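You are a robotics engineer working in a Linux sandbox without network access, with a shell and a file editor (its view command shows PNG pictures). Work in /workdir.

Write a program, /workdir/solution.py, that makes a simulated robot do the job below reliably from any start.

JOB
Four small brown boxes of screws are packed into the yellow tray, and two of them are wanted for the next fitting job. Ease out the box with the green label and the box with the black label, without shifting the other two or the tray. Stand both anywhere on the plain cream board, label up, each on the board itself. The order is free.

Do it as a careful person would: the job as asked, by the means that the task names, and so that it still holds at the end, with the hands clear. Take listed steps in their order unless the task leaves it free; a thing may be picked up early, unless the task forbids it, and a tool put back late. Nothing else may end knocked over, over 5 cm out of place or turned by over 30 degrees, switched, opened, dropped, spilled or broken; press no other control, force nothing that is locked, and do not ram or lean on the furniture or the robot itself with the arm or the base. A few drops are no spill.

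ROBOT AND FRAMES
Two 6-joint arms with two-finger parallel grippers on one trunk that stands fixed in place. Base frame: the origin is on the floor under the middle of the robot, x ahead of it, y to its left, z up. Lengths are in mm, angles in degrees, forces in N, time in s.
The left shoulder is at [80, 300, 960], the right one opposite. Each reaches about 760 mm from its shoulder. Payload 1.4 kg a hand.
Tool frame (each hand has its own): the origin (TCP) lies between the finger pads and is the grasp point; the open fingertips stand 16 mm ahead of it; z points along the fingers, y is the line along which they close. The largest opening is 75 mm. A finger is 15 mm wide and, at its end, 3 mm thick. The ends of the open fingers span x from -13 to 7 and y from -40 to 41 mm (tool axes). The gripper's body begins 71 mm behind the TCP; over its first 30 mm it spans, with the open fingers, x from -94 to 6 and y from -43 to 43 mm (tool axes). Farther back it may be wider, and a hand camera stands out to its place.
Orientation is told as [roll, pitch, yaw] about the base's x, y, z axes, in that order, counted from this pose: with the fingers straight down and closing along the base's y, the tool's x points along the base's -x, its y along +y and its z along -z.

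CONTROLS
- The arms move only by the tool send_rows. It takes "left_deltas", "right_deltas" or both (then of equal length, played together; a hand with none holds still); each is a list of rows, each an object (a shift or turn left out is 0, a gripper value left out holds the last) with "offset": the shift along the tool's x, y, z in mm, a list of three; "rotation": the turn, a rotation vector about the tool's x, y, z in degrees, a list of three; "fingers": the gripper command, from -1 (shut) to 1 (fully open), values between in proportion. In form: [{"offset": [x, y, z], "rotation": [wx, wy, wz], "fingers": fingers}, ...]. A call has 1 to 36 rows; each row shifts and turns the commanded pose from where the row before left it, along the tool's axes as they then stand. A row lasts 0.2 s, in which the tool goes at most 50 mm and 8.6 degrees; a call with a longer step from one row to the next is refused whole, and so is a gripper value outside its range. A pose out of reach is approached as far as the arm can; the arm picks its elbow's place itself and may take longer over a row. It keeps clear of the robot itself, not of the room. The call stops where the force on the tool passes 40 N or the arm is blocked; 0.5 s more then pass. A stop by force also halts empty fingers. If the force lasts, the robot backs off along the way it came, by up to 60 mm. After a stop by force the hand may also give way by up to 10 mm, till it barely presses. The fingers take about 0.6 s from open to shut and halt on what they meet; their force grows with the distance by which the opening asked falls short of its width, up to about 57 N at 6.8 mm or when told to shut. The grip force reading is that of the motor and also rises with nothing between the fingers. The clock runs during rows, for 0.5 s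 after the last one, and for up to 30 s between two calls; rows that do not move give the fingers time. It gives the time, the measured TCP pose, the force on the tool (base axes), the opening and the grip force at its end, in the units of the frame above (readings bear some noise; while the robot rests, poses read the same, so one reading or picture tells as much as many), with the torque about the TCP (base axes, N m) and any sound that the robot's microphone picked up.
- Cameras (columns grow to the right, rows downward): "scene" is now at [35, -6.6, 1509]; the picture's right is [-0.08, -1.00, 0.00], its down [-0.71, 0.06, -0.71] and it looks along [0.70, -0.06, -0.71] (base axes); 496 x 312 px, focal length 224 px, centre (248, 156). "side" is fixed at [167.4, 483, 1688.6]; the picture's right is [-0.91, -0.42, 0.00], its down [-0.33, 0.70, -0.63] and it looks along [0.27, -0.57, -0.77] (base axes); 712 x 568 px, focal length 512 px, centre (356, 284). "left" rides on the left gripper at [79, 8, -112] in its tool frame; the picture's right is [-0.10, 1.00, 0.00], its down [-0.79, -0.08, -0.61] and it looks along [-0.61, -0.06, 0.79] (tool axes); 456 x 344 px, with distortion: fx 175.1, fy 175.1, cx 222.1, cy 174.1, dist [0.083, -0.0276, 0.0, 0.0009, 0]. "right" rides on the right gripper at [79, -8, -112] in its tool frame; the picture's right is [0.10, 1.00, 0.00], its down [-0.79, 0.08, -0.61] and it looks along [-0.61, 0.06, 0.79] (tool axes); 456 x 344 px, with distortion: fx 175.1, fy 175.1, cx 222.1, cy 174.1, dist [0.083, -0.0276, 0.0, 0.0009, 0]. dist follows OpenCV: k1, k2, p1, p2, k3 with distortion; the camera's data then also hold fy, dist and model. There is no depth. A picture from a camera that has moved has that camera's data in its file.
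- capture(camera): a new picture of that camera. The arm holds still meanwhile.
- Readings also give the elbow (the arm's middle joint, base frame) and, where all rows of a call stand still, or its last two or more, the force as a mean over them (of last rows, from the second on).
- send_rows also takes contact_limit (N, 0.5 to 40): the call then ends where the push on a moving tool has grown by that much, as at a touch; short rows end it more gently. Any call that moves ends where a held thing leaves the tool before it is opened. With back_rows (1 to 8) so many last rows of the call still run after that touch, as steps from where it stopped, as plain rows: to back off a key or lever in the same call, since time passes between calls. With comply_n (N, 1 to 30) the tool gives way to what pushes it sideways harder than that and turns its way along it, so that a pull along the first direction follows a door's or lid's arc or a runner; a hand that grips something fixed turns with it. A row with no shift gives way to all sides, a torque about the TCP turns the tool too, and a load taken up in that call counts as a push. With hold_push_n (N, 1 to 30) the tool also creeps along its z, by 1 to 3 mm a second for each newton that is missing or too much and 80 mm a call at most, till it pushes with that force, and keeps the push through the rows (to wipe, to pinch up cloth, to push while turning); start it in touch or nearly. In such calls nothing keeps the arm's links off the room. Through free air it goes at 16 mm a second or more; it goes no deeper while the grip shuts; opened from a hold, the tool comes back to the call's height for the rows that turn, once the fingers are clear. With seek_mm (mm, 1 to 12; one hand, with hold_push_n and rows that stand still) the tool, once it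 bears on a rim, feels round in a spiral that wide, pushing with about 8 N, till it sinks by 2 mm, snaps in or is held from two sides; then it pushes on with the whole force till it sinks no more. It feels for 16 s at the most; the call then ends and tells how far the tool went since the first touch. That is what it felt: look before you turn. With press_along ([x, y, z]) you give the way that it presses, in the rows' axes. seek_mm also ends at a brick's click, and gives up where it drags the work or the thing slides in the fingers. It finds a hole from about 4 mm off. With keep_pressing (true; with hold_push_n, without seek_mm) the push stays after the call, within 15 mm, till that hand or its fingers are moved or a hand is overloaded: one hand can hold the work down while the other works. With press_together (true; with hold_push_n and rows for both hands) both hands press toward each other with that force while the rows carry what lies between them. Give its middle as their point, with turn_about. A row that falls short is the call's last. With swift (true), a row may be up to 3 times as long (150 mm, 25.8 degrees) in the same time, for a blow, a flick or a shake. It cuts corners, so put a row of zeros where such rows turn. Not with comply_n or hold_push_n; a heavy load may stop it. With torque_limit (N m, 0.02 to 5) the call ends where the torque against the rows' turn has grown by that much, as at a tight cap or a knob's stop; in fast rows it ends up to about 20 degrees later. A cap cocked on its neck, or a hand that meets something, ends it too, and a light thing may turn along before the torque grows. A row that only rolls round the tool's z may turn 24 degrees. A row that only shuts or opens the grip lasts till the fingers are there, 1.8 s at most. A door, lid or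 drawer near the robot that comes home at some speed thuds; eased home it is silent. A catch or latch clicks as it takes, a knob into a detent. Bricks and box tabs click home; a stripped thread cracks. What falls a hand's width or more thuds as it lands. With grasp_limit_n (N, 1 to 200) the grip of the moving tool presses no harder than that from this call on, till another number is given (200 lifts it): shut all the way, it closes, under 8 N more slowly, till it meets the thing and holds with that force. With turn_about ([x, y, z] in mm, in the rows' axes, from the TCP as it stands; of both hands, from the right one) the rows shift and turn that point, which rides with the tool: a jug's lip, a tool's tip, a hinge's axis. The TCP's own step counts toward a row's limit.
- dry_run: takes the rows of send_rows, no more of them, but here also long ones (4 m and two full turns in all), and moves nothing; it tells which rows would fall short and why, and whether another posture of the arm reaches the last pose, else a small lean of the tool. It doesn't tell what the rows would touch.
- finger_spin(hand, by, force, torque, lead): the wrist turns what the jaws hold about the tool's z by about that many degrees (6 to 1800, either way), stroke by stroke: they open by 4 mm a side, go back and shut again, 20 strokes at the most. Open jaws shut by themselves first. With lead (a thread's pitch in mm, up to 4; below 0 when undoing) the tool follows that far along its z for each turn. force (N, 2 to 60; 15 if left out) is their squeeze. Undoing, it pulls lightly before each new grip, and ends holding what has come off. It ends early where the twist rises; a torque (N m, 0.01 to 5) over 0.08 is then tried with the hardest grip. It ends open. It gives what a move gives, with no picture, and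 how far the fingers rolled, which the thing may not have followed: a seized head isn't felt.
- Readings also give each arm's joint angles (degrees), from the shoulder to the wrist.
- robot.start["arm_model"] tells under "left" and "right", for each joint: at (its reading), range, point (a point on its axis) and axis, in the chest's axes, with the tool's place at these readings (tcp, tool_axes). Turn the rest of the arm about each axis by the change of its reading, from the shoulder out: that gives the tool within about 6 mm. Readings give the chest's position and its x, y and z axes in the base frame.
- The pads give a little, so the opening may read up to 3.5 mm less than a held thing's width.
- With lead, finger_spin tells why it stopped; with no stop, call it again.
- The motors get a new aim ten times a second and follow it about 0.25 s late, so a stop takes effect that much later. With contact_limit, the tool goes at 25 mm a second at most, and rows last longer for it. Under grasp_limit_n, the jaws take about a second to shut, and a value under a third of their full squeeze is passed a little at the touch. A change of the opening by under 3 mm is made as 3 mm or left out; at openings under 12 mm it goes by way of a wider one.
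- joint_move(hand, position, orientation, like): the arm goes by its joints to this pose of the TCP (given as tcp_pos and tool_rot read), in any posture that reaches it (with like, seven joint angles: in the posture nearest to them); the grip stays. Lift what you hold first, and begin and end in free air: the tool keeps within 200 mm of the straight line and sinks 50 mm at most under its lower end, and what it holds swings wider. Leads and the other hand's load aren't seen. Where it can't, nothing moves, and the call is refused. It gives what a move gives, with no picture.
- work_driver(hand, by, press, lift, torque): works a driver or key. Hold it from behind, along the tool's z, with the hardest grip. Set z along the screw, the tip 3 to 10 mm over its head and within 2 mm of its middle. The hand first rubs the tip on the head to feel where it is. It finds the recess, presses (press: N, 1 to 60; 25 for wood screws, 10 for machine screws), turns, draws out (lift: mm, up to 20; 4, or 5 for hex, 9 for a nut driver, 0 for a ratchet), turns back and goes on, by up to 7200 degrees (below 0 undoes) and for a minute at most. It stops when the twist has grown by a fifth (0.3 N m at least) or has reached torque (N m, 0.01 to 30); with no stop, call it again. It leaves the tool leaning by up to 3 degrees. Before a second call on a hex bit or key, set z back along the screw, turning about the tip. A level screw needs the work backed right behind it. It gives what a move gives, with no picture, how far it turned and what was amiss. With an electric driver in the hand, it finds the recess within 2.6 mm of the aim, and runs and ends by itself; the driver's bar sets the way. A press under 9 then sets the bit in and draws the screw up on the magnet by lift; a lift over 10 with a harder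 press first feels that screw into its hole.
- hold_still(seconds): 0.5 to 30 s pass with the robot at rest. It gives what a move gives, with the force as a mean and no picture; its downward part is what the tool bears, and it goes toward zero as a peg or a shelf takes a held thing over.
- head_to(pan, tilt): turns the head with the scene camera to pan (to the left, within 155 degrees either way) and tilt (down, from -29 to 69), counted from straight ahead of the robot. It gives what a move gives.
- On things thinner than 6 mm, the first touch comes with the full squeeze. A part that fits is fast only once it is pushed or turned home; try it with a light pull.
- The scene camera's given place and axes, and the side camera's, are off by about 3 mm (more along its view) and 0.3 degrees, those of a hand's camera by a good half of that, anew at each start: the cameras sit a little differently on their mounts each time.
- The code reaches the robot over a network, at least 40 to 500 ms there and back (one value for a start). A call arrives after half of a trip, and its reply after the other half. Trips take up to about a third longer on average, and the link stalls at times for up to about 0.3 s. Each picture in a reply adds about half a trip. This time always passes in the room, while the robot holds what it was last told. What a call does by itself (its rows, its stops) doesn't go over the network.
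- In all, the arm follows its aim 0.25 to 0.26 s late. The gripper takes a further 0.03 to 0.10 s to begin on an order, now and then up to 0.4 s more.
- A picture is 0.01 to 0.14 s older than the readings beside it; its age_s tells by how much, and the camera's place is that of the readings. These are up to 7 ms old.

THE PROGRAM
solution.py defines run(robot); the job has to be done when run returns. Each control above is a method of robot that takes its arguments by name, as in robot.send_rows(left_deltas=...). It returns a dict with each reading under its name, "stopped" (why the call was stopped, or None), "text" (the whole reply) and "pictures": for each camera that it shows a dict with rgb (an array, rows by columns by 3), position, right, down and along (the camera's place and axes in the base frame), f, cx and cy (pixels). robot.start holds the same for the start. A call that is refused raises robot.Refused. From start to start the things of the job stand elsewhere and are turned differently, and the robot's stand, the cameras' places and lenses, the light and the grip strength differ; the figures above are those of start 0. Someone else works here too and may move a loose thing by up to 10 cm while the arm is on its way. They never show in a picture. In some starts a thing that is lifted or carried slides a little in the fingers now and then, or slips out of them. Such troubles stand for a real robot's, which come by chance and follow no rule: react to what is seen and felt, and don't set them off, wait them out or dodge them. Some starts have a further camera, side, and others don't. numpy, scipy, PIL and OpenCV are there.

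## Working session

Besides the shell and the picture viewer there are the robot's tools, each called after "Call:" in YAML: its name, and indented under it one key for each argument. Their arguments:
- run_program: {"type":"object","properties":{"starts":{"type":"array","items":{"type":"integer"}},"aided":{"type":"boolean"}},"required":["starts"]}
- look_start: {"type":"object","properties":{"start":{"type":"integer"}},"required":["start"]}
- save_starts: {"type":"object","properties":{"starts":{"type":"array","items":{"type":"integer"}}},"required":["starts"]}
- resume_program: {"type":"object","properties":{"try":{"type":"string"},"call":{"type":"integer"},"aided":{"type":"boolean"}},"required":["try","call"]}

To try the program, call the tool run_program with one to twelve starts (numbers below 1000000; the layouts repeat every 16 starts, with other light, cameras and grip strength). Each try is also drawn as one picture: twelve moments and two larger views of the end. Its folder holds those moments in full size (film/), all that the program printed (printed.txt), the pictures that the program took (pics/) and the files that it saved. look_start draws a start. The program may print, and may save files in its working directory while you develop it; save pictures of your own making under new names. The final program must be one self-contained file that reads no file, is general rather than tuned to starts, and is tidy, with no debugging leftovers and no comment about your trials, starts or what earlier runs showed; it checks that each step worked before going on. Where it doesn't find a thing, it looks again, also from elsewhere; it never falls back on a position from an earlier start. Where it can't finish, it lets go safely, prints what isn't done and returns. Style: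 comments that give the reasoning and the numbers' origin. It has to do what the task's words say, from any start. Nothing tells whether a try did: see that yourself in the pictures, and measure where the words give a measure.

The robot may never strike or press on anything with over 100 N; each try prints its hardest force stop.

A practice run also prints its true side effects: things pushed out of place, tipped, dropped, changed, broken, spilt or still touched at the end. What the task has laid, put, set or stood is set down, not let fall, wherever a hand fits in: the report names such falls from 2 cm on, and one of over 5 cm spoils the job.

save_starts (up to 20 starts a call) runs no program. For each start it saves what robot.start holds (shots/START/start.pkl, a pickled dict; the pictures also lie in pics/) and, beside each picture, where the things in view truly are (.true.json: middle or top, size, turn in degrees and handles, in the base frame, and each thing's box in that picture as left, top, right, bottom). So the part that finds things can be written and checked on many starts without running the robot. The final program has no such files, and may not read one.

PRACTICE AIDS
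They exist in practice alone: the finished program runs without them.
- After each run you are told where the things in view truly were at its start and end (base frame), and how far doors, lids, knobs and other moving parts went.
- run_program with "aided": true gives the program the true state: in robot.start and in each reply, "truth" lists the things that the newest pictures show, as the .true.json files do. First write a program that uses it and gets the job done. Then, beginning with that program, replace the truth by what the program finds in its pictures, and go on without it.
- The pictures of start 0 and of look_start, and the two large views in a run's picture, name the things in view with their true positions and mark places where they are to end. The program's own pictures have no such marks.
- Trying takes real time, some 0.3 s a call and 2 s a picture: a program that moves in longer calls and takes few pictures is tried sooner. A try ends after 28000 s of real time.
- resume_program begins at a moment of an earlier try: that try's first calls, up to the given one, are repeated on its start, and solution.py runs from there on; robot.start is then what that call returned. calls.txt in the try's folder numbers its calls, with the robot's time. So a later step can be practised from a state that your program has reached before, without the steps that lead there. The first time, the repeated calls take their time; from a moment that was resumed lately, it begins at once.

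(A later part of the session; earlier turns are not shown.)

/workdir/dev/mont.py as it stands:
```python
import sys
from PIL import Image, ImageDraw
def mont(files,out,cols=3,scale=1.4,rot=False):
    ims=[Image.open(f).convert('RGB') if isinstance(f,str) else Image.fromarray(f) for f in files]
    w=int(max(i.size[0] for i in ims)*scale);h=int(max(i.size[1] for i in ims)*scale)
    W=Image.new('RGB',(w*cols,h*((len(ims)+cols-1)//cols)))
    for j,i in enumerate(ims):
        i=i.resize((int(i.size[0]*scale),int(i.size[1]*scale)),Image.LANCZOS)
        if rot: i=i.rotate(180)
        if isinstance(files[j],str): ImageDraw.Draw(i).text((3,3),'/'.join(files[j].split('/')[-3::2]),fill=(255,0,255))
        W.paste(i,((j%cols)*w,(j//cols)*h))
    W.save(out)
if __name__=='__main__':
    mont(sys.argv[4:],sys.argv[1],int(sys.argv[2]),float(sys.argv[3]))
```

```bash
cd /workdir/dev && cat vision.py
```

```text
import copy
import itertools

import cv2
import numpy as np
from scipy.ndimage import gaussian_filter1d
from scipy.optimize import least_squares
from scipy.spatial.transform import Rotation

# ---------------------------------------------------------------------------
# The things of the job (mm; colours as sRGB under the workshop's light)
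# ---------------------------------------------------------------------------
WANTED = ("green", "black")              # the lighter one first: it has the longer way
BENCH = 900.0                            # height of the bench top
BOX = np.array([85.0, 60.0, 55.0])       # length, width, height
BOARD = np.array([170.0, 340.0, 18.0])
TRAY = np.array([200.0, 340.0, 35.0])
TRAY_WALL = 3.0                          # thickness of the tray's floor and walls
FLOORS = {"tray": TRAY_WALL, "board": BOARD[2]}  # how far over the bench a box stands on them
LABEL = (27.5, 17.0)                     # half sides of the label, centred on the lid
STRIPE = (1.7, 9.8)                      # its yellow stripe, across from the middle
SIDE_LABEL = 1.22                        # the long side at +y bears the same label, this much larger
LABEL_RGB = {"green": (35, 112, 55), "black": (34, 32, 28),
             "purple": (88, 56, 108), "blue": (38, 76, 132)}
CARD_RGB, STRIPE_RGB, PRINT_RGB = (146, 108, 68), (190, 168, 58), (215, 208, 195)
BOARD_RGB, BENCH_RGB, TRAY_RGB = (200, 180, 146), (126, 100, 68), (135, 100, 24)

WORKPLACE = np.array([520.0, 0.0, BENCH])  # middle of the part of the bench that the arms reach

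UP = np.array([0.0, 0.0, 1.0])
FIXED = [0] * 6
CORNERS = np.array([(1, 1, 0), (-1, 1, 0), (-1, -1, 0), (1, -1, 0)])


def turn(rotvec):
    """Rotation matrix of a rotation vector in degrees."""
    return Rotation.from_rotvec(rotvec, degrees=True).as_matrix()


def rotvec(matrix):
    return Rotation.from_matrix(matrix).as_rotvec(degrees=True)


def frame(axes):
    """The rotation with these axes. They come rounded, which would add up from look to look."""
    return turn(rotvec(np.transpose(axes)))


def wrap(angle, period=360.0):
    return (angle + period / 2) % period - period / 2


class Pose:
    """A place and three axes (the columns of R) in the base frame."""

    def __init__(self, p, R):
        self.p, self.R = np.array(p, float), np.array(R, float)

    def __matmul__(self, other):
        return Pose(self.out(other.p), self.R @ other.R)

    def inverse(self):
        return Pose(-self.R.T @ self.p, self.R.T)

    def out(self, local):
        return np.asarray(local) @ self.R.T + self.p

    def into(self, points):
        return (np.asarray(points) - self.p) @ self.R

    def shifted(self, by):
        return Pose(self.p + by, self.R)

    def nudged(self, step):
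        """Shifted by step[:3] and turned by step[3:], along and about its own axes."""
        return self @ Pose(step[:3], turn(step[3:]))

    def rolled(self, angle):
        return self.nudged([0, 0, 0, angle, 0, 0])

    def end_for_end(self):
        return self.nudged([0, 0, 0, 0, 0, 180])

    @property
    def yaw(self):
        """Heading of the y axis, which is level for a box and for the jaws alike."""
        return np.degrees(np.arctan2(-self.R[0, 1], self.R[1, 1]))


IDENTITY = Pose(np.zeros(3), np.eye(3))


def level(p, yaw):
    return Pose(p, turn(UP * yaw))


class Thing:
    """A block of known size, with the straight edges that a picture shows of it.

    Its z axis is the one nearest to upright. `turns` is the number of quarter turns about its x
    that would stand a box label up: 1 or 2 with a plain side up, -1 with the side label up.
    """

    def __init__(self, name, size, pose, turns=0):
        self.name, self.pose, self.turns = name, pose, turns
        self.half = size[[0, 2, 1] if turns % 2 else ...] / 2
        # The cartons' edges are rounded, and show half a millimetre inside the block.
        half = self.half - (0.5 if name in LABEL_RGB else 0.0)
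        corners = np.array(list(itertools.product((-1, 1), repeat=3))) * half
        edges = [(a, b) for a, b in itertools.combinations(corners, 2) if (a != b).sum() == 1]
        self.solids = [(np.zeros(3), half)]
        if name in LABEL_RGB and turns <= 0:
            u, v, *stripe = np.array(LABEL + STRIPE) * (SIDE_LABEL if turns else 1)
            z = self.half[2]
            edges += [((-u, y, z), (u, y, z)) for y in (-v, v, *stripe)]
            edges += [((x, -v, z), (x, v, z)) for x in (-u, u)]
        elif name == "tray":
            self.solids = []
            for axis, sign in itertools.product((0, 1), (-1, 1)):
                middle, wall = np.zeros(3), half.copy()
                middle[axis], wall[axis] = sign * (half[axis] - TRAY_WALL / 2), TRAY_WALL / 2
                self.solids.append((middle, wall))
        # Each edge is cut in pieces of about 14 mm, the corners left out.
        pieces, printed = [], []
        for number, (a, b) in enumerate(np.array(edges)):
            count = int(np.clip(np.linalg.norm(b - a) / 14, 1, 10))
            cuts = a + np.linspace(0.06, 0.94, count + 1)[:, None] * (b - a)
            pieces += list(zip(cuts[:-1], cuts[1:]))
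            printed += [number >= 12] * count
        self.pieces, self.printed = np.array(pieces), np.array(printed)

    @property
    def top(self):
        return self.pose.p[2] + self.half[2]

    @property
    def foot(self):
        return self.pose.p[2] - self.half[2]

    def at(self, pose):
        other = copy.copy(self)
        other.pose = pose
        return other

    def outline(self):
        """The four corners as seen from above."""
        return self.pose.out(CORNERS * self.half)

    def inset(self, points):
        """How far each point lies inside the outline (below 0: outside)."""
        return (self.half[:2] - np.abs(self.pose.into(points)[..., :2])).min(-1)

    def hides(self, eye, points):
        """Whether this thing stands between the eye and each point (slab test)."""
        start = self.pose.into(eye)
        ray = self.pose.into(points) - start
        ray[np.abs(ray) < 1e-9] = 1e-9
        hidden = np.zeros(len(points), bool)
        for middle, half in self.solids:
            # 0.6 mm smaller, so that an edge is not hidden by its own faces.
            a, b = (middle - half + 0.6 - start) / ray, (middle + half - 0.6 - start) / ray
            enter, leave = np.minimum(a, b).max(1), np.maximum(a, b).min(1)
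            hidden |= (enter < leave) & (enter < 1) & (leave > 0)
        return hidden


def clearance(a, b):
    """The gap between two outlines, or stacks of them (below 0: they overlap)."""
    a, b = np.broadcast_arrays(a[..., :2], b[..., :2])
    sides = np.concatenate([np.diff(c[..., :3, :], axis=-2) for c in (a, b)], -2)
    axes = (sides / np.linalg.norm(sides, axis=-1, keepdims=True)).swapaxes(-1, -2)
    a, b = a @ axes, b @ axes
    return np.maximum(a.min(-2) - b.max(-2), b.min(-2) - a.max(-2)).max(-1)


# ---------------------------------------------------------------------------
# Seeing
# ---------------------------------------------------------------------------
class View:
    """One picture with its camera."""

    def __init__(self, picture):
        self.rgb = np.asarray(picture["rgb"], np.float32)
        self.camera = Pose(picture["position"], frame([picture[k] for k in ("right", "down", "along")]))
        self.focal = np.array([picture["f"], picture.get("fy", picture["f"])])
        self.centre = np.array([picture["cx"], picture["cy"]]) - 0.5  # to array indices
        self.dist = picture.get("dist", np.zeros(5))
        self.root = np.sqrt(self.rgb)  # evens out the contrast of bright and shaded edges
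        self.mount = IDENTITY  # the camera in the frame of what carries it
        self.free = np.ones(self.rgb.shape[:2], np.float32)  # 0.5: the hand, 0: a held box

    @property
    def carrier(self):
        return self.camera @ self.mount.inverse()

    def pixels(self, points, camera=None):
        local = (camera or self.camera).into(points)
        depth = np.maximum(local[..., 2], 1e-3)
        # Far outside the picture the lens formula would fold back into it.
        x, y = (np.clip(local[..., i] / depth, -1.8, 1.8) for i in (0, 1))
        k1, k2, p1, p2, k3 = self.dist
        r2 = x * x + y * y
        near = np.minimum(r2, 3.0)
        radial = 1 + near * (k1 + near * (k2 + near * k3))
        bent = np.stack([x * radial + 2 * p1 * x * y + p2 * (r2 + 2 * x * x),
                         y * radial + 2 * p2 * x * y + p1 * (r2 + 2 * y * y)], -1)
        return np.where(local[..., 2:] > 1, bent * self.focal + self.centre, -1e3)

    def read(self, image, pixels):
        flat = pixels.reshape(len(pixels), -1, 2).astype(np.float32)
        values = cv2.remap(image, flat, None, cv2.INTER_LINEAR, borderValue=0)
        return values.reshape(pixels.shape[:-1] + image.shape[2:])


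def silhouette(view, box):
    corners = np.vstack([box.outline() + s * box.half[2] * box.pose.R[:, 2] for s in (-1, 1)])
    return cv2.convexHull(view.pixels(corners).round().astype(np.int32))


def mask_hand(view, tool, gap):
    """Blank out the fingers and the gripper's body in a hand camera's picture."""
    h, rows, columns = gap / 2, *view.free.shape
    finger = np.array([(9, h - 1, 20), (9, h + 4, 20), (-13, h - 1, 16), (9, h + 27, -45),
                       (9, h + 27, -72), (9, h - 1, -72), (-62, h - 1, -60)])
    body = np.array([(9, -70, -58), (9, 70, -58), (-94, -70, -58), (-94, 70, -58)])
    shapes = [view.pixels(tool.out(part)) for part in (finger, finger * (1, -1, 1), body)]
    shapes[2] = np.vstack([shapes[2], (0, rows), (columns, rows)])
    for shape in shapes:
        cv2.fillConvexPoly(view.free, cv2.convexHull(shape.round().astype(np.int32)), 0.5)


def tone(rgb):
    """Brightness and two colour differences, on a log scale.

    There exposure and colour cast are mere offsets, which a correlation ignores.
    """
    r, g, b = np.moveaxis(np.log(rgb + 20), -1, 0)
    return np.stack([(r + g + b) / 6, r - g, 0.7 * (g - b)], -1).astype(np.float32)


def yellowness(rgb):
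    """1 on the tray (green over blue about 3 to 1), 0 on wood and card (1.5) and on orange."""
    r, g, b = np.moveaxis(rgb + 10, -1, 0)
    return (np.clip((g / b - 1.8) / 0.6, 0, 1) * (r < 1.8 * g))[..., None].astype(np.float32)


def paint(half, cell, patches):
    """A pattern as seen from above (rows along x), from patches of (x0, x1, y0, y1, rgb)."""
    shape = [2 * int(h / cell) + 1 for h in half]
    x, y = np.meshgrid(*[(np.arange(5 * n) - (5 * n - 1) / 2) * cell / 5 for n in shape],
                       indexing="ij")
    image = np.zeros(x.shape + (3,), np.float32)
    for x0, x1, y0, y1, rgb in patches:
        image[(x >= x0) & (x <= x1) & (y >= y0) & (y <= y1)] = rgb
    image = cv2.GaussianBlur(image, (0, 0), 3.5, sigmaY=6)  # as soft as the pictures will be
    return cv2.resize(image, shape[::-1], interpolation=cv2.INTER_AREA)


def lid_pattern(colour, cell):
    (u, v), ink = LABEL, np.array(LABEL_RGB[colour])
    lettered = 0.6 * ink + 0.4 * np.array(PRINT_RGB)
    return paint((37, 26), cell, [(-99, 99, -99, 99, CARD_RGB), (-u, u, -v, v, ink),
                                  (-u, u, *STRIPE, STRIPE_RGB), (-24, 24, -13, -2, lettered),
                                  (-24, 5, 11, 16, lettered)])


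def slab_pattern(size, rgb, cell):
    """A plain rectangle with 25 mm of bench all round it."""
    x, y = size[:2] / 2
    return paint((x + 25, y + 25), cell, [(-999, 999, -999, 999, BENCH_RGB), (-x, x, -y, y, rgb)])


def search(view, patterns, feature, cell, middle, radius, yaws):
    """Slide patterns over the level plane through `middle`, at each of the yaws.

    Gives the matches as (correlation, name, pose), the best first, and of several
    at one place only the best.
    """
    patterns = {name: feature(pattern) for name, pattern in patterns.items()}
    rows, columns = next(iter(patterns.values())).shape[:2]
    count = int(radius / cell) + max(rows, columns) // 2
    steps = np.arange(-count, count + 1) * cell
    grid = np.stack([*np.meshgrid(steps, steps, indexing="ij"), np.zeros((len(steps),) * 2)], -1)
    cell_px = cell * view.focal[0] / np.linalg.norm(middle - view.camera.p)
    image = cv2.GaussianBlur(view.rgb, (0, 0), max(0.3, 0.3 * cell_px))
    inner = np.s_[rows // 2:-(rows // 2), columns // 2:-(columns // 2)]
    matches = []
    for yaw in yaws:
        points = level(middle, yaw).out(grid)
        pixels = view.pixels(points)
        flat, seen = view.read(image, pixels), view.read(view.free, pixels) > 0.99
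        if not seen.any():
            return []
        flat[~seen] = flat[seen].mean(0)
        flat = feature(cv2.GaussianBlur(flat, (3, 7), 0.5, sigmaY=1.1))
        enough = cv2.blur(seen.astype(np.float32), (columns, rows))[inner] > 0.75
        for name, pattern in patterns.items():
            # A correlation counts only where the contrast is a third of the pattern's or more.
            contrast = cv2.matchTemplate(flat, pattern, cv2.TM_CCOEFF) / (
                pattern.var((0, 1)).sum() * rows * columns)
            score = cv2.matchTemplate(flat, pattern, cv2.TM_CCOEFF_NORMED)
            score *= enough & (contrast > 0.33)
            peaks = (score > 0.4) & (score == cv2.dilate(score, np.ones((9, 9), np.uint8)))
            matches += [(float(s), name, level(p, yaw))
                        for s, p in zip(score[peaks], points[inner][peaks])]
    kept = []
    for match in sorted(matches, key=lambda m: -m[0]):
        if all(np.linalg.norm(match[2].p - k[2].p) > min(rows, columns) * cell for k in kept):
            kept.append(match)
    return kept


def edge_marks(view, camera, things, span):
    """Look across each visible piece of edge, `span` pixels either way, for the real edge.

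    Gives, for each thing: the pieces' middles in its own frame, the pixels where the edge
    was found, the directions across it, the pieces' weights and how clear the edge was (0..1).
    """
    across = np.arange(-span - 1.5, span + 1.6, 0.5)
    marks = []
    for thing in things:
        a, b = thing.pieces[:, :1], thing.pieces[:, 1:]
        local = a + np.linspace(0.1, 0.9, 5)[:, None] * (b - a)
        points = thing.pose.out(local)
        pixels = view.pixels(points, camera)
        along = pixels[:, -1] - pixels[:, 0]
        length = np.linalg.norm(along, axis=1) + 1e-9
        normal = along[:, ::-1] * (1, -1) / length[:, None]
        probes = pixels[:, :, None] + across[:, None] * normal[:, None, None]
        # The hand lies at tool x under 10 and cannot hide what is on the camera's side of that.
        in_front = view.mount.out(camera.into(points[:, 2]))[:, 0] > 10
        free = view.read(view.free, probes).min((1, 2))
        good = (length > 1.5) & (free > np.where(in_front, 0.49, 0.99))
        # A label's lines are 7 mm apart; seen at a slant they run together and match anything.
        sideways = np.cross(UP, (b - a)[:, 0] / np.linalg.norm(b - a, axis=2))
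        apart = view.pixels(thing.pose.out(local[:, 2] + 7 * sideways), camera) - pixels[:, 2]
        good &= ~thing.printed | (np.abs((apart * normal).sum(1)) > 0.8 + 0.4 * span)
        for other in things if good.any() else ():
            good &= ~other.hides(camera.p, points.reshape(-1, 3)).reshape(-1, 5).any(1)
        profile = view.read(view.root, probes).mean(1)
        slope = np.linalg.norm(gaussian_filter1d(profile, 1.2, axis=1, order=1), axis=2) * 2
        peak = (slope >= np.roll(slope, 1, 1)) & (slope > np.roll(slope, -1, 1))
        # A clear edge near the expected place beats a stronger one farther off.
        merit = peak * (np.abs(across) <= span) * np.minimum(slope, 1.0)
        merit = merit * np.exp(-0.5 * (across / (0.6 * span)) ** 2)
        row, at = np.arange(len(merit)), np.clip(merit.argmax(1), 1, len(across) - 2)
        before, top, after = slope[row, at - 1], slope[row, at], slope[row, at + 1]
        bend = np.minimum(before - 2 * top + after, -1e-6)
        offset = across[at] + 0.5 * np.clip(0.5 * (before - after) / bend, -1, 1)
        # The grain alone makes slopes of up to about 0.15.
        clear = np.clip((top - 0.15) / 0.5, 0, 1) * (merit.max(1) > 0)
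        found = pixels[:, 2] + offset[:, None] * normal
        weight = np.clip(length / 12, 0.5, 2.5)
        marks.append([part[good] for part in (local[:, 2], found, normal, weight, clear)])
    return marks


def loose_by(shift, twist):
    """The slack of a thing that stands flat: it can only shift (mm) and twist (degrees)."""
    return [shift, shift, 0, 0, 0, twist]


def fit(view, carrier, things, slacks, spans, tries=1):
    """Adjust the camera's carrier and the things till their edges lie on the picture's.

    `slacks` has the expected error of the carrier and of each thing, as six numbers (mm along
    and degrees about its own axes); 0 holds that number fixed. Further tries begin from
    scattered poses, since an edge that is far off locks on to its neighbour. Gives the carrier's
    pose, the things, and for each thing how much of its edges matched and how much is in view.
    """
    slack = np.array(slacks, float)
    loose = slack > 0

    def placed(values):
        steps = np.zeros_like(slack)
        steps[loose] = values * slack[loose]
        return (carrier.nudged(steps[0]) @ view.mount,
                [t.at(t.pose.nudged(step)) if step.any() else t for t, step in zip(things, steps[1:])])

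    def misses(values, marks):
        camera, moved = placed(values)
        return [((view.pixels(t.pose.out(local), camera) - found) * normal).sum(1)
                for t, (local, found, normal, _, _) in zip(moved, marks)]

    def settle(values):
        for span in spans:
            marks = edge_marks(view, *placed(values), span)
            trust = np.concatenate([weight * clear for *_, weight, clear in marks])
            miss = np.concatenate(misses(values, marks))
            unit = np.eye(len(values))
            rates = np.transpose([(np.concatenate(misses(values + 0.01 * row, marks)) - miss) / 0.01
                                  for row in unit])
            change = np.zeros(len(values))
            for _ in range(6):  # reweighting lets wrongly matched pieces drop out
                weight = trust / ((0.25 * span) ** 2 + (miss + rates @ change) ** 2)
                change = -np.linalg.solve((rates.T * weight) @ rates + unit,
                                          rates.T @ (weight * miss) + values)
            values = values + change
        marks = edge_marks(view, *placed(values), 3)
        tally = np.array([(weight[(np.abs(miss) < 1.2) & (clear > 0.1)].sum(), weight.sum())
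                          for miss, (*_, weight, clear) in zip(misses(values, marks), marks)])
        return worth(tally.sum(0)) - 0.5 * values @ values, values, tally

    guesses = np.random.default_rng(0).normal(size=(tries, loose.sum()))
    guesses[0] = 0
    _, values, tally = max(map(settle, guesses), key=lambda result: result[0])
    camera, moved = placed(values)
    return camera @ view.mount.inverse(), moved, tally


def worth(tally):
    """How much speaks for a pose: the edges that matched, less half of those that did not."""
    return tally[0] - 0.5 * (tally[1] - tally[0])


def share(tally):
    """The part of a thing's edges in view that matched; a few pieces prove nothing."""
    return tally[0] / max(tally[1], 8)


def find_lids(view, middle, radius):
    """The lids round `middle`, as if at its height, by the colour of their labels."""
    patterns = {colour: lid_pattern(colour, 3) for colour in LABEL_RGB}
    lids = {}
    for score, name, pose in search(view, patterns, tone, 3, middle, radius, range(-180, 180, 12)):
        if score > 0.55:  # a label gives 0.65 or more, the workshop's clutter under 0.5
            lids.setdefault(name, pose)
    return lids


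def find_slab(view, boxes, name):
    """The tray or the board, or None if it is not in plain view."""
    if name == "tray":
        # Its walls are yellow too, and lengthen it along the line of sight.
        sight = WORKPLACE - view.camera.p
        size, rgb, feature, least = TRAY, TRAY_RGB, yellowness, 0.5
        extent = TRAY + TRAY[2] * np.abs(sight / sight[2])
    else:
        size, rgb, feature, least, extent = BOARD, BOARD_RGB, tone, 0.78, BOARD
    # With the boxes painted over in its own colour, it is a plain rectangle wherever they stand.
    plain = copy.copy(view)
    plain.rgb = view.rgb.copy()
    for box in boxes:
        cv2.fillConvexPoly(plain.rgb, silhouette(view, box), rgb)
    matches = search(plain, {name: slab_pattern(extent, rgb, 8)}, feature, 8,
                     WORKPLACE + BOARD[2] * UP, 450, range(-90, 90, 5))
    # In plain view it correlates by 0.75 or more, the machines' pale tables by 0.6 at most.
    if not matches or matches[0][0] < 0.7:
        return None
    pose = matches[0][2]
    slab = Thing(name, size, level([*pose.p[:2], BENCH + size[2] / 2], pose.yaw))
    slacks = [FIXED, loose_by(6, 3)] + [FIXED] * len(boxes)
    _, things, tally = fit(view, view.carrier, [slab] + boxes, slacks, [4, 3, 3, 2, 2], tries=8)
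    print("  slab", name, round(matches[0][0], 2), round(share(tally[0]), 2), things[0].pose.p, pose.p)  # DEV
    # Nearly all of the board's edges show; of the tray's thin walls, a third may not.
    return things[0] if share(tally[0]) > least else None


def recognise(view, known, last):
    """The tray, the board and the boxes in a picture from afar, beyond those `known` already.

    Where the tray or the board is not found, the one in `last` stands in, if there is one.
    """
    # The lids are sought halfway between their heights in the tray and on the board.
    lids = find_lids(view, WORKPLACE + UP * (BOX[2] + np.mean(list(FLOORS.values()))), 420)
    boxes = [Thing(name, BOX, lid.shifted(-UP * BOX[2] / 2)) for name, lid in lids.items()]
    slabs = list(filter(None, (known.get(name) or find_slab(view, boxes, name) or last.get(name)
                               for name in FLOORS)))
    # Each box then slides along its line of sight till it stands on what lies under it.
    # That this is the bare bench can be told only with both the tray and the board found.
    standing = []
    for box in boxes:
        floors = [FLOORS[slab.name] for slab in slabs if slab.inset(box.pose.p) > 0]
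        if floors or len(slabs) == len(FLOORS):
            ray = lids[box.name].p - view.camera.p
            rise = BENCH + max(floors, default=0) - box.foot
            standing.append(box.at(box.pose.shifted(ray * rise / ray[2])))
    things = slabs + standing
    if standing:
        slacks = [FIXED] * (1 + len(slabs)) + [loose_by(3, 6)] * len(standing)
        _, things, tally = fit(view, view.carrier, things, slacks, [5, 4, 3, 2, 2])
        dev_show("survey", view, view.camera, things, tally)  # DEV
    return {**{t.name: t for t in things}, **known}


def resting_poses(box, known):
    """The ways in which a box may have come to rest, as far round its place as it can roll."""
    tray = known["tray"]
    # It keeps its heading, or takes that of the edge over which it tips.
    yaws = box.pose.yaw + np.array([0, wrap(tray.pose.yaw - box.pose.yaw, 180)])
    for along, across, yaw in itertools.product(range(-36, 37, 18), range(-108, 109, 12), yaws):
        p = box.pose.out([along, across, 0])
        floor = max([BENCH + TRAY_WALL] + [t.top for t in known.values() if t is not tray and t.inset(p) > 0])
        yield level([*p[:2], floor + box.half[2]], yaw), False
        if abs(tray.inset(p)) < 45:
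            # Aslant from the rim down to the board, or up to a box: the middle's height, and the roll.
            for (height, roll), sign in itertools.product(((46, 25), (66, 30)), (1, -1)):
                yield level([*p[:2], BENCH + height], yaw).rolled(sign * roll), True


def find_fallen(view, name, near, known, seen):
    """A box that fell about `near`, however it lies among the `known` things, or None.

    No label need show, so its edges are tried in all its resting poses, and where it was `seen`.
    """
    guesses = [(seen, False)] if seen else []
    for turns in (0, 1, 2, -1):
        box = Thing(name, BOX, near, turns)
        guesses += [(box.at(pose), aslant) for pose, aslant in resting_poses(box, known)]

    def possible(box, aslant):
        # One that overlaps another box only borrows that one's edges. Aslant is 11 to 45 degrees.
        apart = [np.abs(t.pose.into(box.pose.p) / BOX).max() for t in known.values() if t.name in LABEL_RGB]
        return min(apart, default=1) > 0.85 and (not aslant or 0.7 < box.pose.R[2, 2] < 0.98)

    def best_fits(guesses, around, spans):
        fits = []
        for box, aslant in guesses:
            if possible(box, aslant):
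                slacks = [FIXED, [12, 8, 6, 10, 3, 10] if aslant else loose_by(12, 10)] + [FIXED] * len(around)
                _, things, tally = fit(view, view.carrier, [box] + around, slacks, spans)
                fits.append((tally[0], things[0], aslant))
        return sorted(fits, key=lambda f: -worth(f[0]))

    # The box alone is quick to fit; then the best are judged with what may hide parts of them.
    fits = best_fits(guesses, [], [14, 11, 8, 5, 3, 2])[:100]
    fits = best_fits([f[1:] for f in fits], list(known.values()), [3, 2, 2])
    dev_fits(fits)  # DEV
    # The true pose matches nine tenths of its edges; a wrong one seldom over four fifths.
    return next((box for tally, box, _ in fits if share(tally) > 0.8 and worth(tally) > 12), None)
```

```bash
cd /workdir/dev && cp job.py job_v7.py && cat t31.py t33.py show.py && grep -n "drag\|gaps\|Setback\|plan" ../runs/021_start1018/dev.txt | head -50
```

```text
import sys,pickle,time
import vt
from sol_mod import *
np.set_printoptions(precision=1,suppress=True,linewidth=170)
class R: pass
LO=np.array([-148,-88,2,-88,2,-118]);HI=np.array([173,118,175,88,178,118])
BODY=np.array([(x,y,z) for x in (-94,-60,-30,6) for y in (-43,43) for z in (-71,-101,-130)]+[(79+a,-8+b,-112+c) for a in(-15,15) for b in (-15,15) for c in (-15,15)])
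for s in range(1000,1016):
    d,th=vt.shot(s);r=R();r.start=d
    out=[]
    for name in WANTED:
      for lid in (1,-1):
        j=Job(r);j.things={n:Thing(n,t.half*2,Pose(t.pose.p,t.pose.R)) for n,t in th.items()}
        assert min(j.hands,key=lambda h:h.arm.strain(j.things[name].pose)).side=='right'
        if name=='black':
            g=j.things['green'];j.home=g.pose
            sp=next(filter(None,(j.spot(g,hand_pose(UP*27.5,0,p[0]),p) for p in PLANS)))
            j.things['green']=g.at(sp)
        b=Thing(name,BOX,j.things[name].pose,lid);j.home=b.pose;j.things[name]=b;j.fallen[name]=b.pose
        t0=time.process_time()
        for p in PLANS:
            grip=hand_pose(UP*27.5,0,p[0]);sp=j.spot(b,grip,p)
            if sp: break
        if not sp: out.append(f'{name[0]}{lid:+d} none');continue
        arm=j.hand.arm;a=j.hand.angles
        for k in np.linspace(0,1,8): a=arm.solve(between(j.hand.read,sp.shifted(UP*25)@grip,k),a)
        worst=1e9;err=0;cl=1e9
        for k in np.linspace(0,1,8):
            P=sp.rolled(56*lid*k).shifted(UP*(25-15*k))@grip;a=arm.solve(P,a);worst=min(worst,(a-LO).min(),(HI-a).min());err=max(err,np.abs(difference(P,arm.forward(a)[0])).max())
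        back=turn(UP*P.yaw)@(-1,0,0)
        o=P.shifted(30*np.cross(P.R[:,1],back)+15*back)
        for Q in (P,between(P,o,.5),o,o.shifted(UP*20+32*back),o.shifted(UP*40+65*back)):
            a=arm.solve(Q,a);worst=min(worst,(a-LO).min(),(HI-a).min())
            for ob in j.boxes(but=name):
                cl=min(cl,np.linalg.norm(np.maximum(np.abs(ob.pose.into(Q.out(BODY)))-ob.half,0),axis=1).min())
        out.append(f'{name[0]}{lid:+d} t{p[0]} y{sp.p[1]:.0f} lim{worst:.0f} e{err:.0f} cl{cl:.0f}')
    print(s,th['board'].pose.p[:2].round(),' | '.join(out),f'{time.process_time()-t0:.1f}s',flush=True)
import pickle,cv2,numpy as np
from mont import mont
L=[e for e in pickle.load(open('/workdir/runs/021_start1018/log.pkl','rb')) if e[0]=='call']
ims=[]
for n in (34,35,36,37,38,39):
    e=L[n];print(n,e[1],list(e[3].get('pictures',{})),[ (t['name'][:14],t['centre']) for t in e[3].get('truth',[]) if 'screws' in t['name']])
    for k,p in e[3].get('pictures',{}).items():
        if k=='right' and n in (34,36,38): ims.append(cv2.resize(np.asarray(p['rgb'])[::-1,::-1].copy(),None,fx=1.3,fy=1.3))
print(L[37][3]['text'][:900])
mont(ims,'/workdir/pics/m0.png',len(ims),1)
import sys
from vt import *
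from mont import mont
def shows(run):
    for e in pickle.load(open(f'/workdir/runs/{run}/log.pkl','rb')):
        if e[0]=='show':
            _,n,tag,rgb,free,focal,centre,dist,p,R,th=e[:11];x=e[11] if len(e)>11 else {}
            v=View.__new__(View);v.rgb=rgb.astype('f');v.free=free.astype('f');v.focal=focal;v.centre=centre;v.dist=dist;v.camera=Pose(p,R);v.root=np.sqrt(v.rgb);v.mount=Pose(*x.get('mount',(np.zeros(3),np.eye(3))));v.x=x
            yield n,tag,v,[Thing(nm,BOARD if nm=='board' else TRAY if nm=='tray' else BOX,Pose(pp,RR),*l) for nm,pp,RR,*l in th]
if __name__=='__main__':
    ims=[]
    for a in sys.argv[1:]:
        run,ns=a.split(':');ns=[int(x) for x in ns.split(',')]
        for n,tag,v,th in shows(run):
            if n in ns:
                rgb=v.rgb.copy();im=draw(v,v.camera,th,1.3)
                raw=cv2.resize(rgb,None,fx=1.3,fy=1.3).astype('uint8');m=cv2.resize(v.free,None,fx=1.3,fy=1.3)<.5;im[m]=raw[m]
                if tag!='survey': im=im[::-1,::-1].copy()
                cv2.putText(im,f'{run} #{n} {tag}',(3,14),0,.5,(255,0,255));ims.append(im)
    mont(ims,'/workdir/pics/m0.png',min(3,len(ims)),1)
7:Setback: DROP ('green', 70)
17:  gaps [13.  13.9]
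18:  plan green (54, 12, 10, 22)
54:Setback: dropped at 75
68:  gaps [30.   2.1]
69:  plan green (46, 20, 14, 24)
75:  drag 14 [ 0.7 12.9 -1.   0.1 -0.  -0. ] -7.5
77:  drag 18 [ 0.4 18.1 -0.5  0.   0.1 -0.1] -7.3
88:  gaps [30.   2.5]
89:  plan green (46, 20, 14, 24)
95:  drag 14 [ 0.8 13.4 -0.7  0.2  0.1 -0.1] -7.3
97:  drag 18 [-0.5 17.3 -0.3 -0.   0.2 -0.1] -7.0
108:  gaps [30.   2.6]
109:  plan green (46, 20, 14, 24)
115:  drag 14 [ 0.7 13.1 -0.8  0.   0.3  0. ] -6.9
117:  drag 18 [ 1.8 17.2 -0.3 -0.  -0.2  0. ] -6.9
128:  gaps [30.   2.4]
129:  plan green (46, 20, 14, 24)
135:  drag 14 [ 0.7 14.3 -0.1  0.1 -0.  -0. ] -7.3
137:  drag 18 [ 0.6 18.6 -0.   0.1 -0.  -0.1] -7.3
148:  gaps [30.   0.7]
149:  plan green (46, 20, 14, 24)
155:  drag 14 [-0.3 14.2 -0.3 -0.1  0.3 -0. ] -6.8
157:  drag 18 [ 0.1 18.4 -0.3  0.1  0.3 -0. ] -6.1
168:  gaps [30.   2.5]
169:  plan green (46, 20, 14, 24)
175:  drag 14 [-0.4 13.6 -0.4 -0.   0.3 -0.1] -6.9
177:  drag 18 [ 0.6 18.5 -0.5  0.   0.1 -0.1] -6.4
188:  gaps [30.   2.2]
189:  plan green (46, 20, 14, 24)
195:  drag 14 [ 0.7 13.2 -0.8  0.   0.2 -0. ] -7.1
197:  drag 18 [ 0.1 17.3 -0.9 -0.   0.4  0. ] -6.8
208:  gaps [30.   2.3]
209:  plan green (46, 20, 14, 24)
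215:  drag 14 [-0.  13.5 -0.1 -0.   0.2 -0.1] -7.0
217:  drag 18 [ 0.1 18.4  0.2  0.2  0.1  0. ] -6.4
228:  gaps [30.   0.6]
229:  plan green (46, 20, 14, 24)
235:  drag 14 [ 0.8 13.3 -0.8  0.1  0.1 -0.1] -7.3
237:  drag 18 [ 0.1 16.9 -0.6  0.1  0.3 -0.1] -6.9
239:  drag 22 [ 0.5 22.9 -0.3 -0.1  0.1 -0. ] -6.4
250:  gaps [30.   1.9]
251:  plan green (46, 20, 14, 24)
258:  drag 14 [-0.  13.7 -0.5  0.1  0.1  0. ] -7.3
260:  drag 18 [ 0.1 17.4 -0.5 -0.1  0.5 -0. ] -6.5
271:  gaps [30.  2.]
272:  plan green (46, 20, 14, 24)
278:  drag 14 [ 0.6 12.6 -0.5  0.1  0.4 -0. ] -6.8
280:  drag 18 [ 1.5 18.3 -0.3  0.   0.2 -0.1] -6.1
291:  gaps [30.   0.1]
```

```bash
cd /workdir/dev && sed -n 1,100p ../runs/021_start1018/dev.txt | cut -c1-230; grep -n -B8 -A8 "drag" ../runs/011_start17/dev.txt | cut -c1-230 | head -60
```

```text
   TRUTH green [530.0, -123.0, 930.0] -180 0
   TRUTH board [489.0, 197.0, 909.0] 0 0
   TRUTH black [530.0, -197.0, 930.0] -180 0
   TRUTH blue [530.0, -271.0, 930.0] -180 0
   TRUTH tray [530.0, -160.0, 917.0] 90 0
   TRUTH purple [530.0, -49.0, 930.0] -180 0
Setback: DROP ('green', 70)
[1] t=3.3 l 12 rows [249.0, 470.6, 1039.7] [0.1, -14.9, 35.0] F [-0.2, -1.0, -0.4] gap 0.0 37.1 
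[2] t=6.6 r 12 rows [250.8, -471.8, 1040.4] [0.0, -14.8, -35.2] F [-2.0, 4.0, -2.7] gap 0.0 34.5 
  slab tray 0.96 0.98 [ 537.9 -159.9  917.5] [ 544. -168.  918.]
  slab board 0.92 0.84 [494.8 198.2 909. ] [496. 200. 918.]
 #1 survey  tray:0.98/29[ 538. -160.  918.]-1 board:0.84/34[495. 198. 909.]-0 green:0.90/20[ 538. -124.  930.]-1 blue:0.97/17[ 536. -273.  930.]-1 purple:1.00/22[536. -48. 930.]-1 black:0.95/20[ 537. -198.  930.]-0
[5] t=17.8 r 14 rows [479.1, -123.7, 1038.1] [0.2, -26.9, -1.4] F [-9.1, -5.0, -5.0] gap 0.0 34.3 
CAL [ 0.  -0.6 -1.5] 0.46 0.5
  register ['green', 'purple', 'black'] [-2.7  1.4  3.8  1.8 -0.4 -3.1] 1.1
 #2 far err [10.2 -2.6 -4.8] [-1.9  1.1  3.5] step [ 6.  -3.9 -2.7  1.1  1.5  1.6] tray:0.80/45 green:0.87/25 blue:0.89/41 purple:0.88/34 black:0.83/38
  gaps [13.  13.9]
  plan green (54, 12, 10, 22)
[7] t=25.0 r 9 rows [520.9, -120.9, 991.6] [5.5, -54.5, -7.2] F [2.6, -0.3, 0.4] gap 69.6 0.0 
 #3 far err [13.8 -3.9 -4.9] [-3.7  2.5  2.8] step [ 2.6 -1.  -5.2 -0.5  1.4  0.5] tray:1.00/2 green:0.86/42 blue:0.96/23 purple:0.91/50 black:0.86/49
  miss 36 [ 1.8 -1.5 -7.5] [-0.6  1.8  0.1] 69.5
[9] t=28.1 r 3 rows [518.8, -118.7, 996.4] [6.6, -55.9, -8.4] F [7.5, 3.8, 1.7] gap 69.6 0.0 
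 #4 look err [14.1 -3.7 -4.8] [-3.8  2.4  2.9] step [ 0.2  0.2 -0.2 -0.1 -0.1  0.1] tray:1.00/2 green:0.92/37 blue:0.91/21 purple:0.92/52 black:0.86/46
  miss 36 [ 0.2  0.8 -2.8] [-0.2  0.3  0.1] 69.5
[11] t=30.1 r 3 rows [518.7, -120.3, 986.4] [7.4, -56.2, -9.2] F [-2.8, 0.0, 1.1] gap 69.6 0.0 
 #5 look err [12.8 -1.8 -4.1] [-3.9  2.1  3. ] step [-1.3  2.   0.6 -0.1 -0.3  0.1] tray:1.00/2 green:0.92/43 blue:0.92/12 purple:0.89/48 black:0.96/50
  miss 23 [-1.4  0.6  1.2] [ 0.1 -0.4 -0.3] 69.5
[13] t=32.1 r 3 rows [520.1, -120.8, 970.3] [7.1, -55.8, -8.7] F [0.0, 0.9, 3.0] gap 69.6 0.2 
 #6 look err [12.4 -1.  -4.2] [-3.8  1.2  3.1] step [-0.4  0.8  0.   0.1 -0.9  0.1] tray:0.74/10 green:0.94/36 blue:1.00/10 purple:0.80/32 black:0.93/39
  miss 8 [-0.4  0.8 -0.2] [ 0.1 -0.9  0.3] 69.5
[15] t=34.1 r 3 rows [520.0, -122.2, 958.1] [6.7, -54.8, -8.7] F [-0.7, 0.6, 1.1] gap 63.6 0.1 
 #7 look err [12.3 -1.1 -3.8] [-3.8  0.7  3. ] step [-0.  -0.   0.6 -0.1 -0.5 -0.1] tray:0.52/10 green:1.00/15 purple:0.93/18 black:1.00/19
  miss None [-0.  -0.9 -0.4] [-0.  -0.4 -0.1] 63.0
[17] t=36.4 r 2 rows [520.1, -121.8, 958.1] [7.0, -54.8, -8.8] F [-0.1, 1.6, 2.2] gap 58.6 24.8 
   TRUTH green [530.0, -124.0, 930.0] -180 0
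 #8 look err [12.2 -1.2 -3.9] [-3.9  0.9  2.9] step [-0.2 -0.1 -0.2 -0.1  0.2 -0.1] tray:0.74/10 green:0.88/15 blue:1.00/1 purple:0.97/18 black:1.00/19
  held [16.7  0.5 16.8] [  -0.2 -125.7    0.1]
[19] t=38.7 r 4 rows [521.2, -121.3, 962.1] [7.5, -54.9, -9.5] F [-0.9, -0.1, -4.5] gap 58.4 24.7 
   TRUTH green [531.0, -123.0, 933.0] -180 0
  lift miss [ 1.   0.3  4.4  0.3 -0.1 -0.3] load 2.5 2.2
[20] t=40.2 r 3 rows [523.4, -119.7, 966.7] [8.4, -55.8, -10.0] F [2.2, 1.8, -3.4] gap 58.4 24.4 
   TRUTH green [533.0, -122.0, 938.0] -180 1
  lift miss [ 3.2  2.   9.2  0.7 -1.1 -0. ] load 4.0 2.5
[21] t=42.9 r 9 rows [521.9, -122.3, 1039.4] [7.6, -55.3, -9.4] F [-0.1, -0.4, -4.7] gap 58.4 24.1 
   TRUTH green [531.0, -123.0, 1010.0] -180 0
  lift miss [ 1.7 -0.6 81.8  0.3 -0.5 -0.1] load 1.8
 #9 held  green:0.85/26
  held [15.6  0.1 19.2] [  -0.2 -125.7    0.1]
 #10 look err [11.6 -1.  -5.6] [-3.8  1.2  2.2] step [-0.6  0.2 -1.8  0.2  0.4 -0.8] tray:0.63/9 blue:0.76/29 purple:0.81/42 black:0.94/41
  spot [474.7 190.2 945.5] 50 reserve 33
[23] t=46.8 r 4 rows [512.4, -48.7, 1054.6] [9.6, -57.5, 0.6] F [0.0, -0.8, 0.2] gap 71.6 0.0 
   TRUTH green [532.0, -140.0, 933.0] -180 90
[24] t=50.8 r 2 rows [513.4, -47.1, 1055.1] [9.8, -57.7, 0.7] F [-2.1, -2.2, -0.7] gap 0.0 0.1 
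Setback: dropped at 75
[25] t=53.3 r 8 rows [435.8, -63.5, 1124.8] [10.1, -57.7, 0.7] F [5.0, 2.5, 2.8] gap 0.0 0.0 
[26] t=57.2 r 15 rows [249.3, -470.6, 1038.9] [0.1, -14.7, -35.0] F [-2.9, 4.9, -4.5] gap 0.0 0.0 
  slab tray 0.96 0.89 [ 539.8 -161.9  917.5] [ 544. -168.  918.]
  slab board 0.92 0.84 [494.7 198.1 909. ] [496. 200. 918.]
 #11 survey  tray:0.89/35[ 540. -162.  918.]0 board:0.84/34[495. 198. 909.]-0 blue:1.00/17[ 536. -273.  930.]-1 purple:0.98/22[536. -47. 930.]-0 black:0.87/15[ 537. -199.  930.]1 green:0.83/18[ 541. -142.  930.]-0
[29] t=68.7 r 15 rows [474.2, -54.9, 1068.9] [0.2, -34.9, 10.9] F [-7.5, -6.9, -6.1] gap 0.0 0.1 
 #12 far err [10.7 -0.8 -4.5] [-2.7  0.8  4. ] step [10.7 -0.8 -4.5 -2.7  0.8  4. ] tray:1.00/25 board:1.00/31 blue:1.00/9 purple:0.90/36 black:0.78/40
  fallen 32.9 [36.1 42.4] x2 turns -1 [ 548.1 -139.   933. ] [0.  0.  0.3]
  fallen 31.2 [34.7 41.9] x3 turns -1 [ 538.4 -138.9  933. ] [ 0.   0.  -0.7]
[31] t=93.7 r 4 rows [474.6, -136.9, 1057.0] [1.9, -27.9, -4.8] F [7.7, 4.6, 5.6] gap 0.0 0.2 
 #13 far err [ 7.5 -1.1 -0.1] [-1.7  1.4  4.8] step [-2.   2.2  5.8  0.2  0.1  0.5] tray:1.00/41 board:1.00/19 blue:0.74/37 purple:0.81/35 black:0.79/35
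  fallen 25.0 [26.2 28.6] x7 turns -1 [ 538.7 -139.4  933. ] [0. 0. 0.]
  fallen 19.8 [27.6 43.1] x4 turns 0 [ 504.  -187.   985.5] [0.  0.  4.6]
  gaps [30.   2.1]
  plan green (46, 20, 14, 24)
[33] t=108.6 r 6 rows [527.5, -155.2, 995.2] [4.7, -46.7, -7.5] F [3.6, 0.7, 2.2] gap 0.0 0.1 
 #14 far err [11.1 -1.9 -4.4] [-2.8  2.2  4.2] step [ 4.  -0.7 -6.7  0.3  0.8  0.2] blue:0.90/43 purple:0.89/57 black:0.81/49 green:0.92/47
[35] t=112.2 r 3 rows [523.3, -155.5, 986.9] [4.2, -47.7, -6.9] F [6.1, 0.8, 1.5] gap 0.0 0.0 
[36] t=114.9 r 9 rows [520.6, -156.6, 980.6] [3.6, -47.5, -6.8] F [3.1, 1.3, 6.3] gap 0.0 0.0 
[37] t=116.5 r 4 rows [521.3, -143.7, 979.6] [3.7, -47.5, -6.9] F [-4.6, -2.6, 4.4] gap 0.0 0.2 
  drag 14 [ 0.7 12.9 -1.   0.1 -0.  -0. ] -7.5
[38] t=117.8 r 2 rows [521.0, -138.5, 980.1] [3.6, -47.4, -6.9] F [-2.9, -2.9, 6.5] gap 0.0 0.1 
  drag 18 [ 0.4 18.1 -0.5  0.   0.1 -0.1] -7.3
[39] t=120.4 r 9 rows [522.9, -137.4, 983.1] [3.9, -47.8, -7.2] F [4.7, 2.1, 1.9] gap 0.0 0.2 
[40] t=122.9 r 8 rows [443.9, -137.3, 1052.6] [4.2, -47.6, -7.0] F [2.1, 0.0, 0.2] gap 0.0 0.0 
[41] t=126.4 r 13 rows [251.8, -470.9, 1039.4] [-0.2, -14.6, -35.1] F [-4.5, 3.2, -4.2] gap 0.0 0.0 
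  slab tray 0.96 0.85 [ 539.8 -162.4  917.5] [ 544. -168.  918.]
  slab board 0.92 0.85 [494.7 198.2 909. ] [496. 200. 918.]
 #15 survey  tray:0.85/35[ 540. -162.  918.]0 board:0.85/34[495. 198. 909.]-0 blue:1.00/17[ 537. -273.  930.]-1 purple:0.98/22[536. -47. 930.]-0 black:0.87/15[ 537. -199.  930.]2 green:0.83/18[ 541. -142.  930.]-0
[44] t=137.5 r 13 rows [480.0, -141.6, 1052.8] [0.2, -27.1, -0.2] F [-0.3, -1.6, -0.3] gap 0.0 0.0 
 #16 far err [ 7.6 -2.   0.4] [-1.8  1.2  4.2] step [ 7.6 -2.   0.4 -1.8  1.2  4.2] tray:0.89/45 board:1.00/20 blue:0.76/40 purple:0.84/35 black:0.86/36
  fallen 25.6 [26.6 28.4] x6 turns -1 [ 538.1 -139.1  933. ] [ 0.   0.  -0.1]
  fallen 20.9 [30.2 48.8] x2 turns -1 [500.  -69.9 988. ] [0.  0.  3.3]
  gaps [30.   2.5]
  plan green (46, 20, 14, 24)
[46] t=154.3 r 7 rows [526.9, -154.3, 994.2] [4.8, -46.7, -7.0] F [7.9, 3.9, 2.3] gap 0.0 0.1 
 #17 far err [11.3 -1.8 -4.2] [-2.8  2.3  4.6] step [ 4.4  0.8 -7.   0.3  1.2  1.1] blue:0.84/39 purple:0.87/57 black:0.85/49 green:0.90/52
[48] t=157.9 r 3 rows [522.7, -155.4, 984.1] [4.6, -47.7, -8.0] F [4.7, 1.1, 2.2] gap 0.0 0.0 
[49] t=160.5 r 9 rows [521.1, -155.4, 980.6] [3.5, -47.7, -7.2] F [3.3, 0.4, 6.6] gap 0.0 0.0 
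[50] t=162.2 r 4 rows [521.9, -142.0, 979.9] [3.8, -47.6, -7.5] F [-3.1, -2.1, 5.2] gap 0.0 0.1 
  drag 14 [ 0.8 13.4 -0.7  0.2  0.1 -0.1] -7.3
[51] t=163.4 r 2 rows [520.6, -138.1, 980.3] [3.4, -47.5, -7.2] F [-2.1, -1.8, 5.9] gap 0.0 0.0 
  drag 18 [-0.5 17.3 -0.3 -0.   0.2 -0.1] -7.0
[52] t=166.0 r 9 rows [523.2, -136.9, 982.6] [3.5, -48.1, -7.4] F [-4.7, -1.7, -1.8] gap 0.0 0.0 
[53] t=168.5 r 8 rows [444.1, -136.7, 1052.5] [3.7, -47.8, -7.5] F [5.2, 2.0, 1.5] gap 0.0 0.1 
[54] t=172.0 r 13 rows [250.1, -470.5, 1039.0] [-0.1, -14.8, -35.0] F [-2.0, 3.7, -3.8] gap 0.0 0.0 
13-  register ['purple', 'black'] [-1.7 -5.1 -1.2  0.1 -0.2  0.3] 0.5
14- #2 far err [ 3.5 -2.5  0.4] [ 0.5  1.  -3. ] step [ 2.5  2.6 -1.4  0.5  1.2 -2.6] tray:0.83/68 purple:0.97/28 blue:0.99/36 black:1.00/24
15-  gaps [ 3.2 30. ]
16-[8] t=124.9 r 5 rows [456.4, -195.2, 990.2] [-1.7, -38.8, 4.3] F [1.6, -0.3, 2.8] gap 0.0 41.5 
17- #3 far err [ 3.5 -4.5 -0.4] [ 1.7  1.4 -2.6] step [ 0.1 -2.2 -1.6  0.6  0.4  0.3] tray:0.82/25 purple:0.93/36 blue:0.82/37 black:0.86/37
18-[10] t=127.3 r 3 rows [457.2, -193.9, 975.8] [-2.5, -38.5, 4.7] F [1.1, 0.2, 4.7] gap 0.0 42.3 
19-[11] t=129.7 r 9 rows [455.8, -192.7, 974.5] [-3.3, -39.2, 4.9] F [1.9, -0.3, 8.8] gap 0.0 41.5 
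20-[12] t=130.9 r 3 rows [456.4, -196.5, 974.4] [-1.5, -39.6, 4.5] F [1.9, 2.6, 7.4] gap 0.0 41.9 
21:  drag 10 [ 0.7 -3.7 -0.2  1.4 -0.3  0.7] -6.7
22-[13] t=132.3 r 4 rows [456.1, -198.0, 974.3] [-0.4, -39.9, 4.3] F [-2.4, 1.8, 3.6] gap 0.0 41.9 
23:  drag 16 [ 0.4 -5.2 -0.3  2.3 -0.5  1.2] -8.3
24-[14] t=133.8 r 4 rows [456.3, -199.1, 974.6] [1.1, -39.6, 4.1] F [-0.9, 2.6, 2.8] gap 0.0 41.5 
25:  drag 22 [ 0.7 -6.2 -0.2  3.4 -0.1  2. ] -8.3
26-[15] t=135.5 r 5 rows [455.4, -202.3, 974.3] [1.9, -39.7, 4.0] F [6.6, 4.5, 6.9] gap 0.0 41.7 
27-   TRUTH black [463.0, -214.0, 930.0] -180 0
28:  drag 28 [-0.2 -9.4 -0.5  4.  -0.2  2.4] -9.1
29-[16] t=137.3 r 6 rows [454.9, -208.8, 974.7] [2.1, -39.3, 3.8] F [2.7, 4.4, 4.2] gap 0.0 41.7 
30-   TRUTH black [463.0, -219.0, 930.0] -180 0
31:  drag 34 [ -0.7 -15.9  -0.1   4.2   0.2   2.3] -8.1
32-[17] t=139.7 r 9 rows [455.7, -213.5, 976.4] [1.6, -39.3, 3.8] F [1.1, 1.0, -0.4] gap 0.0 41.3 
33-[18] t=141.9 r 8 rows [375.0, -218.7, 1045.6] [1.1, -39.1, 4.3] F [2.1, -0.3, 1.4] gap 0.0 41.8 
34-[19] t=144.5 r 10 rows [247.3, -465.5, 1041.7] [-0.9, -15.7, -31.7] F [0.0, 2.5, -1.9] gap 0.0 42.1 
35-  slab tray 0.94 0.97 [ 486.2 -262.7  917.5] [ 488. -264.  918.]
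36-  slab board 0.9 1.0 [426.9 112.8 909. ] [425.5 112.7 918. ]
37- #4 survey  tray:0.97/36[ 486. -263.  918.]0 board:1.00/31[427. 113. 909.]-2 green:0.96/26[413. 120. 946.]35 blue:1.00/22[ 485. -376.  930.]-2 purple:0.94/26[ 483. -150.  930.]1 black:1.00/24[ 466. -221.  930.]-0
38-  plan black (38, 30, 20, 30)
39-[22] t=154.0 r 10 rows [401.8, -216.9, 1037.6] [-1.8, -27.9, 3.6] F [-4.2, -2.7, -3.3] gap 0.0 41.6 
```

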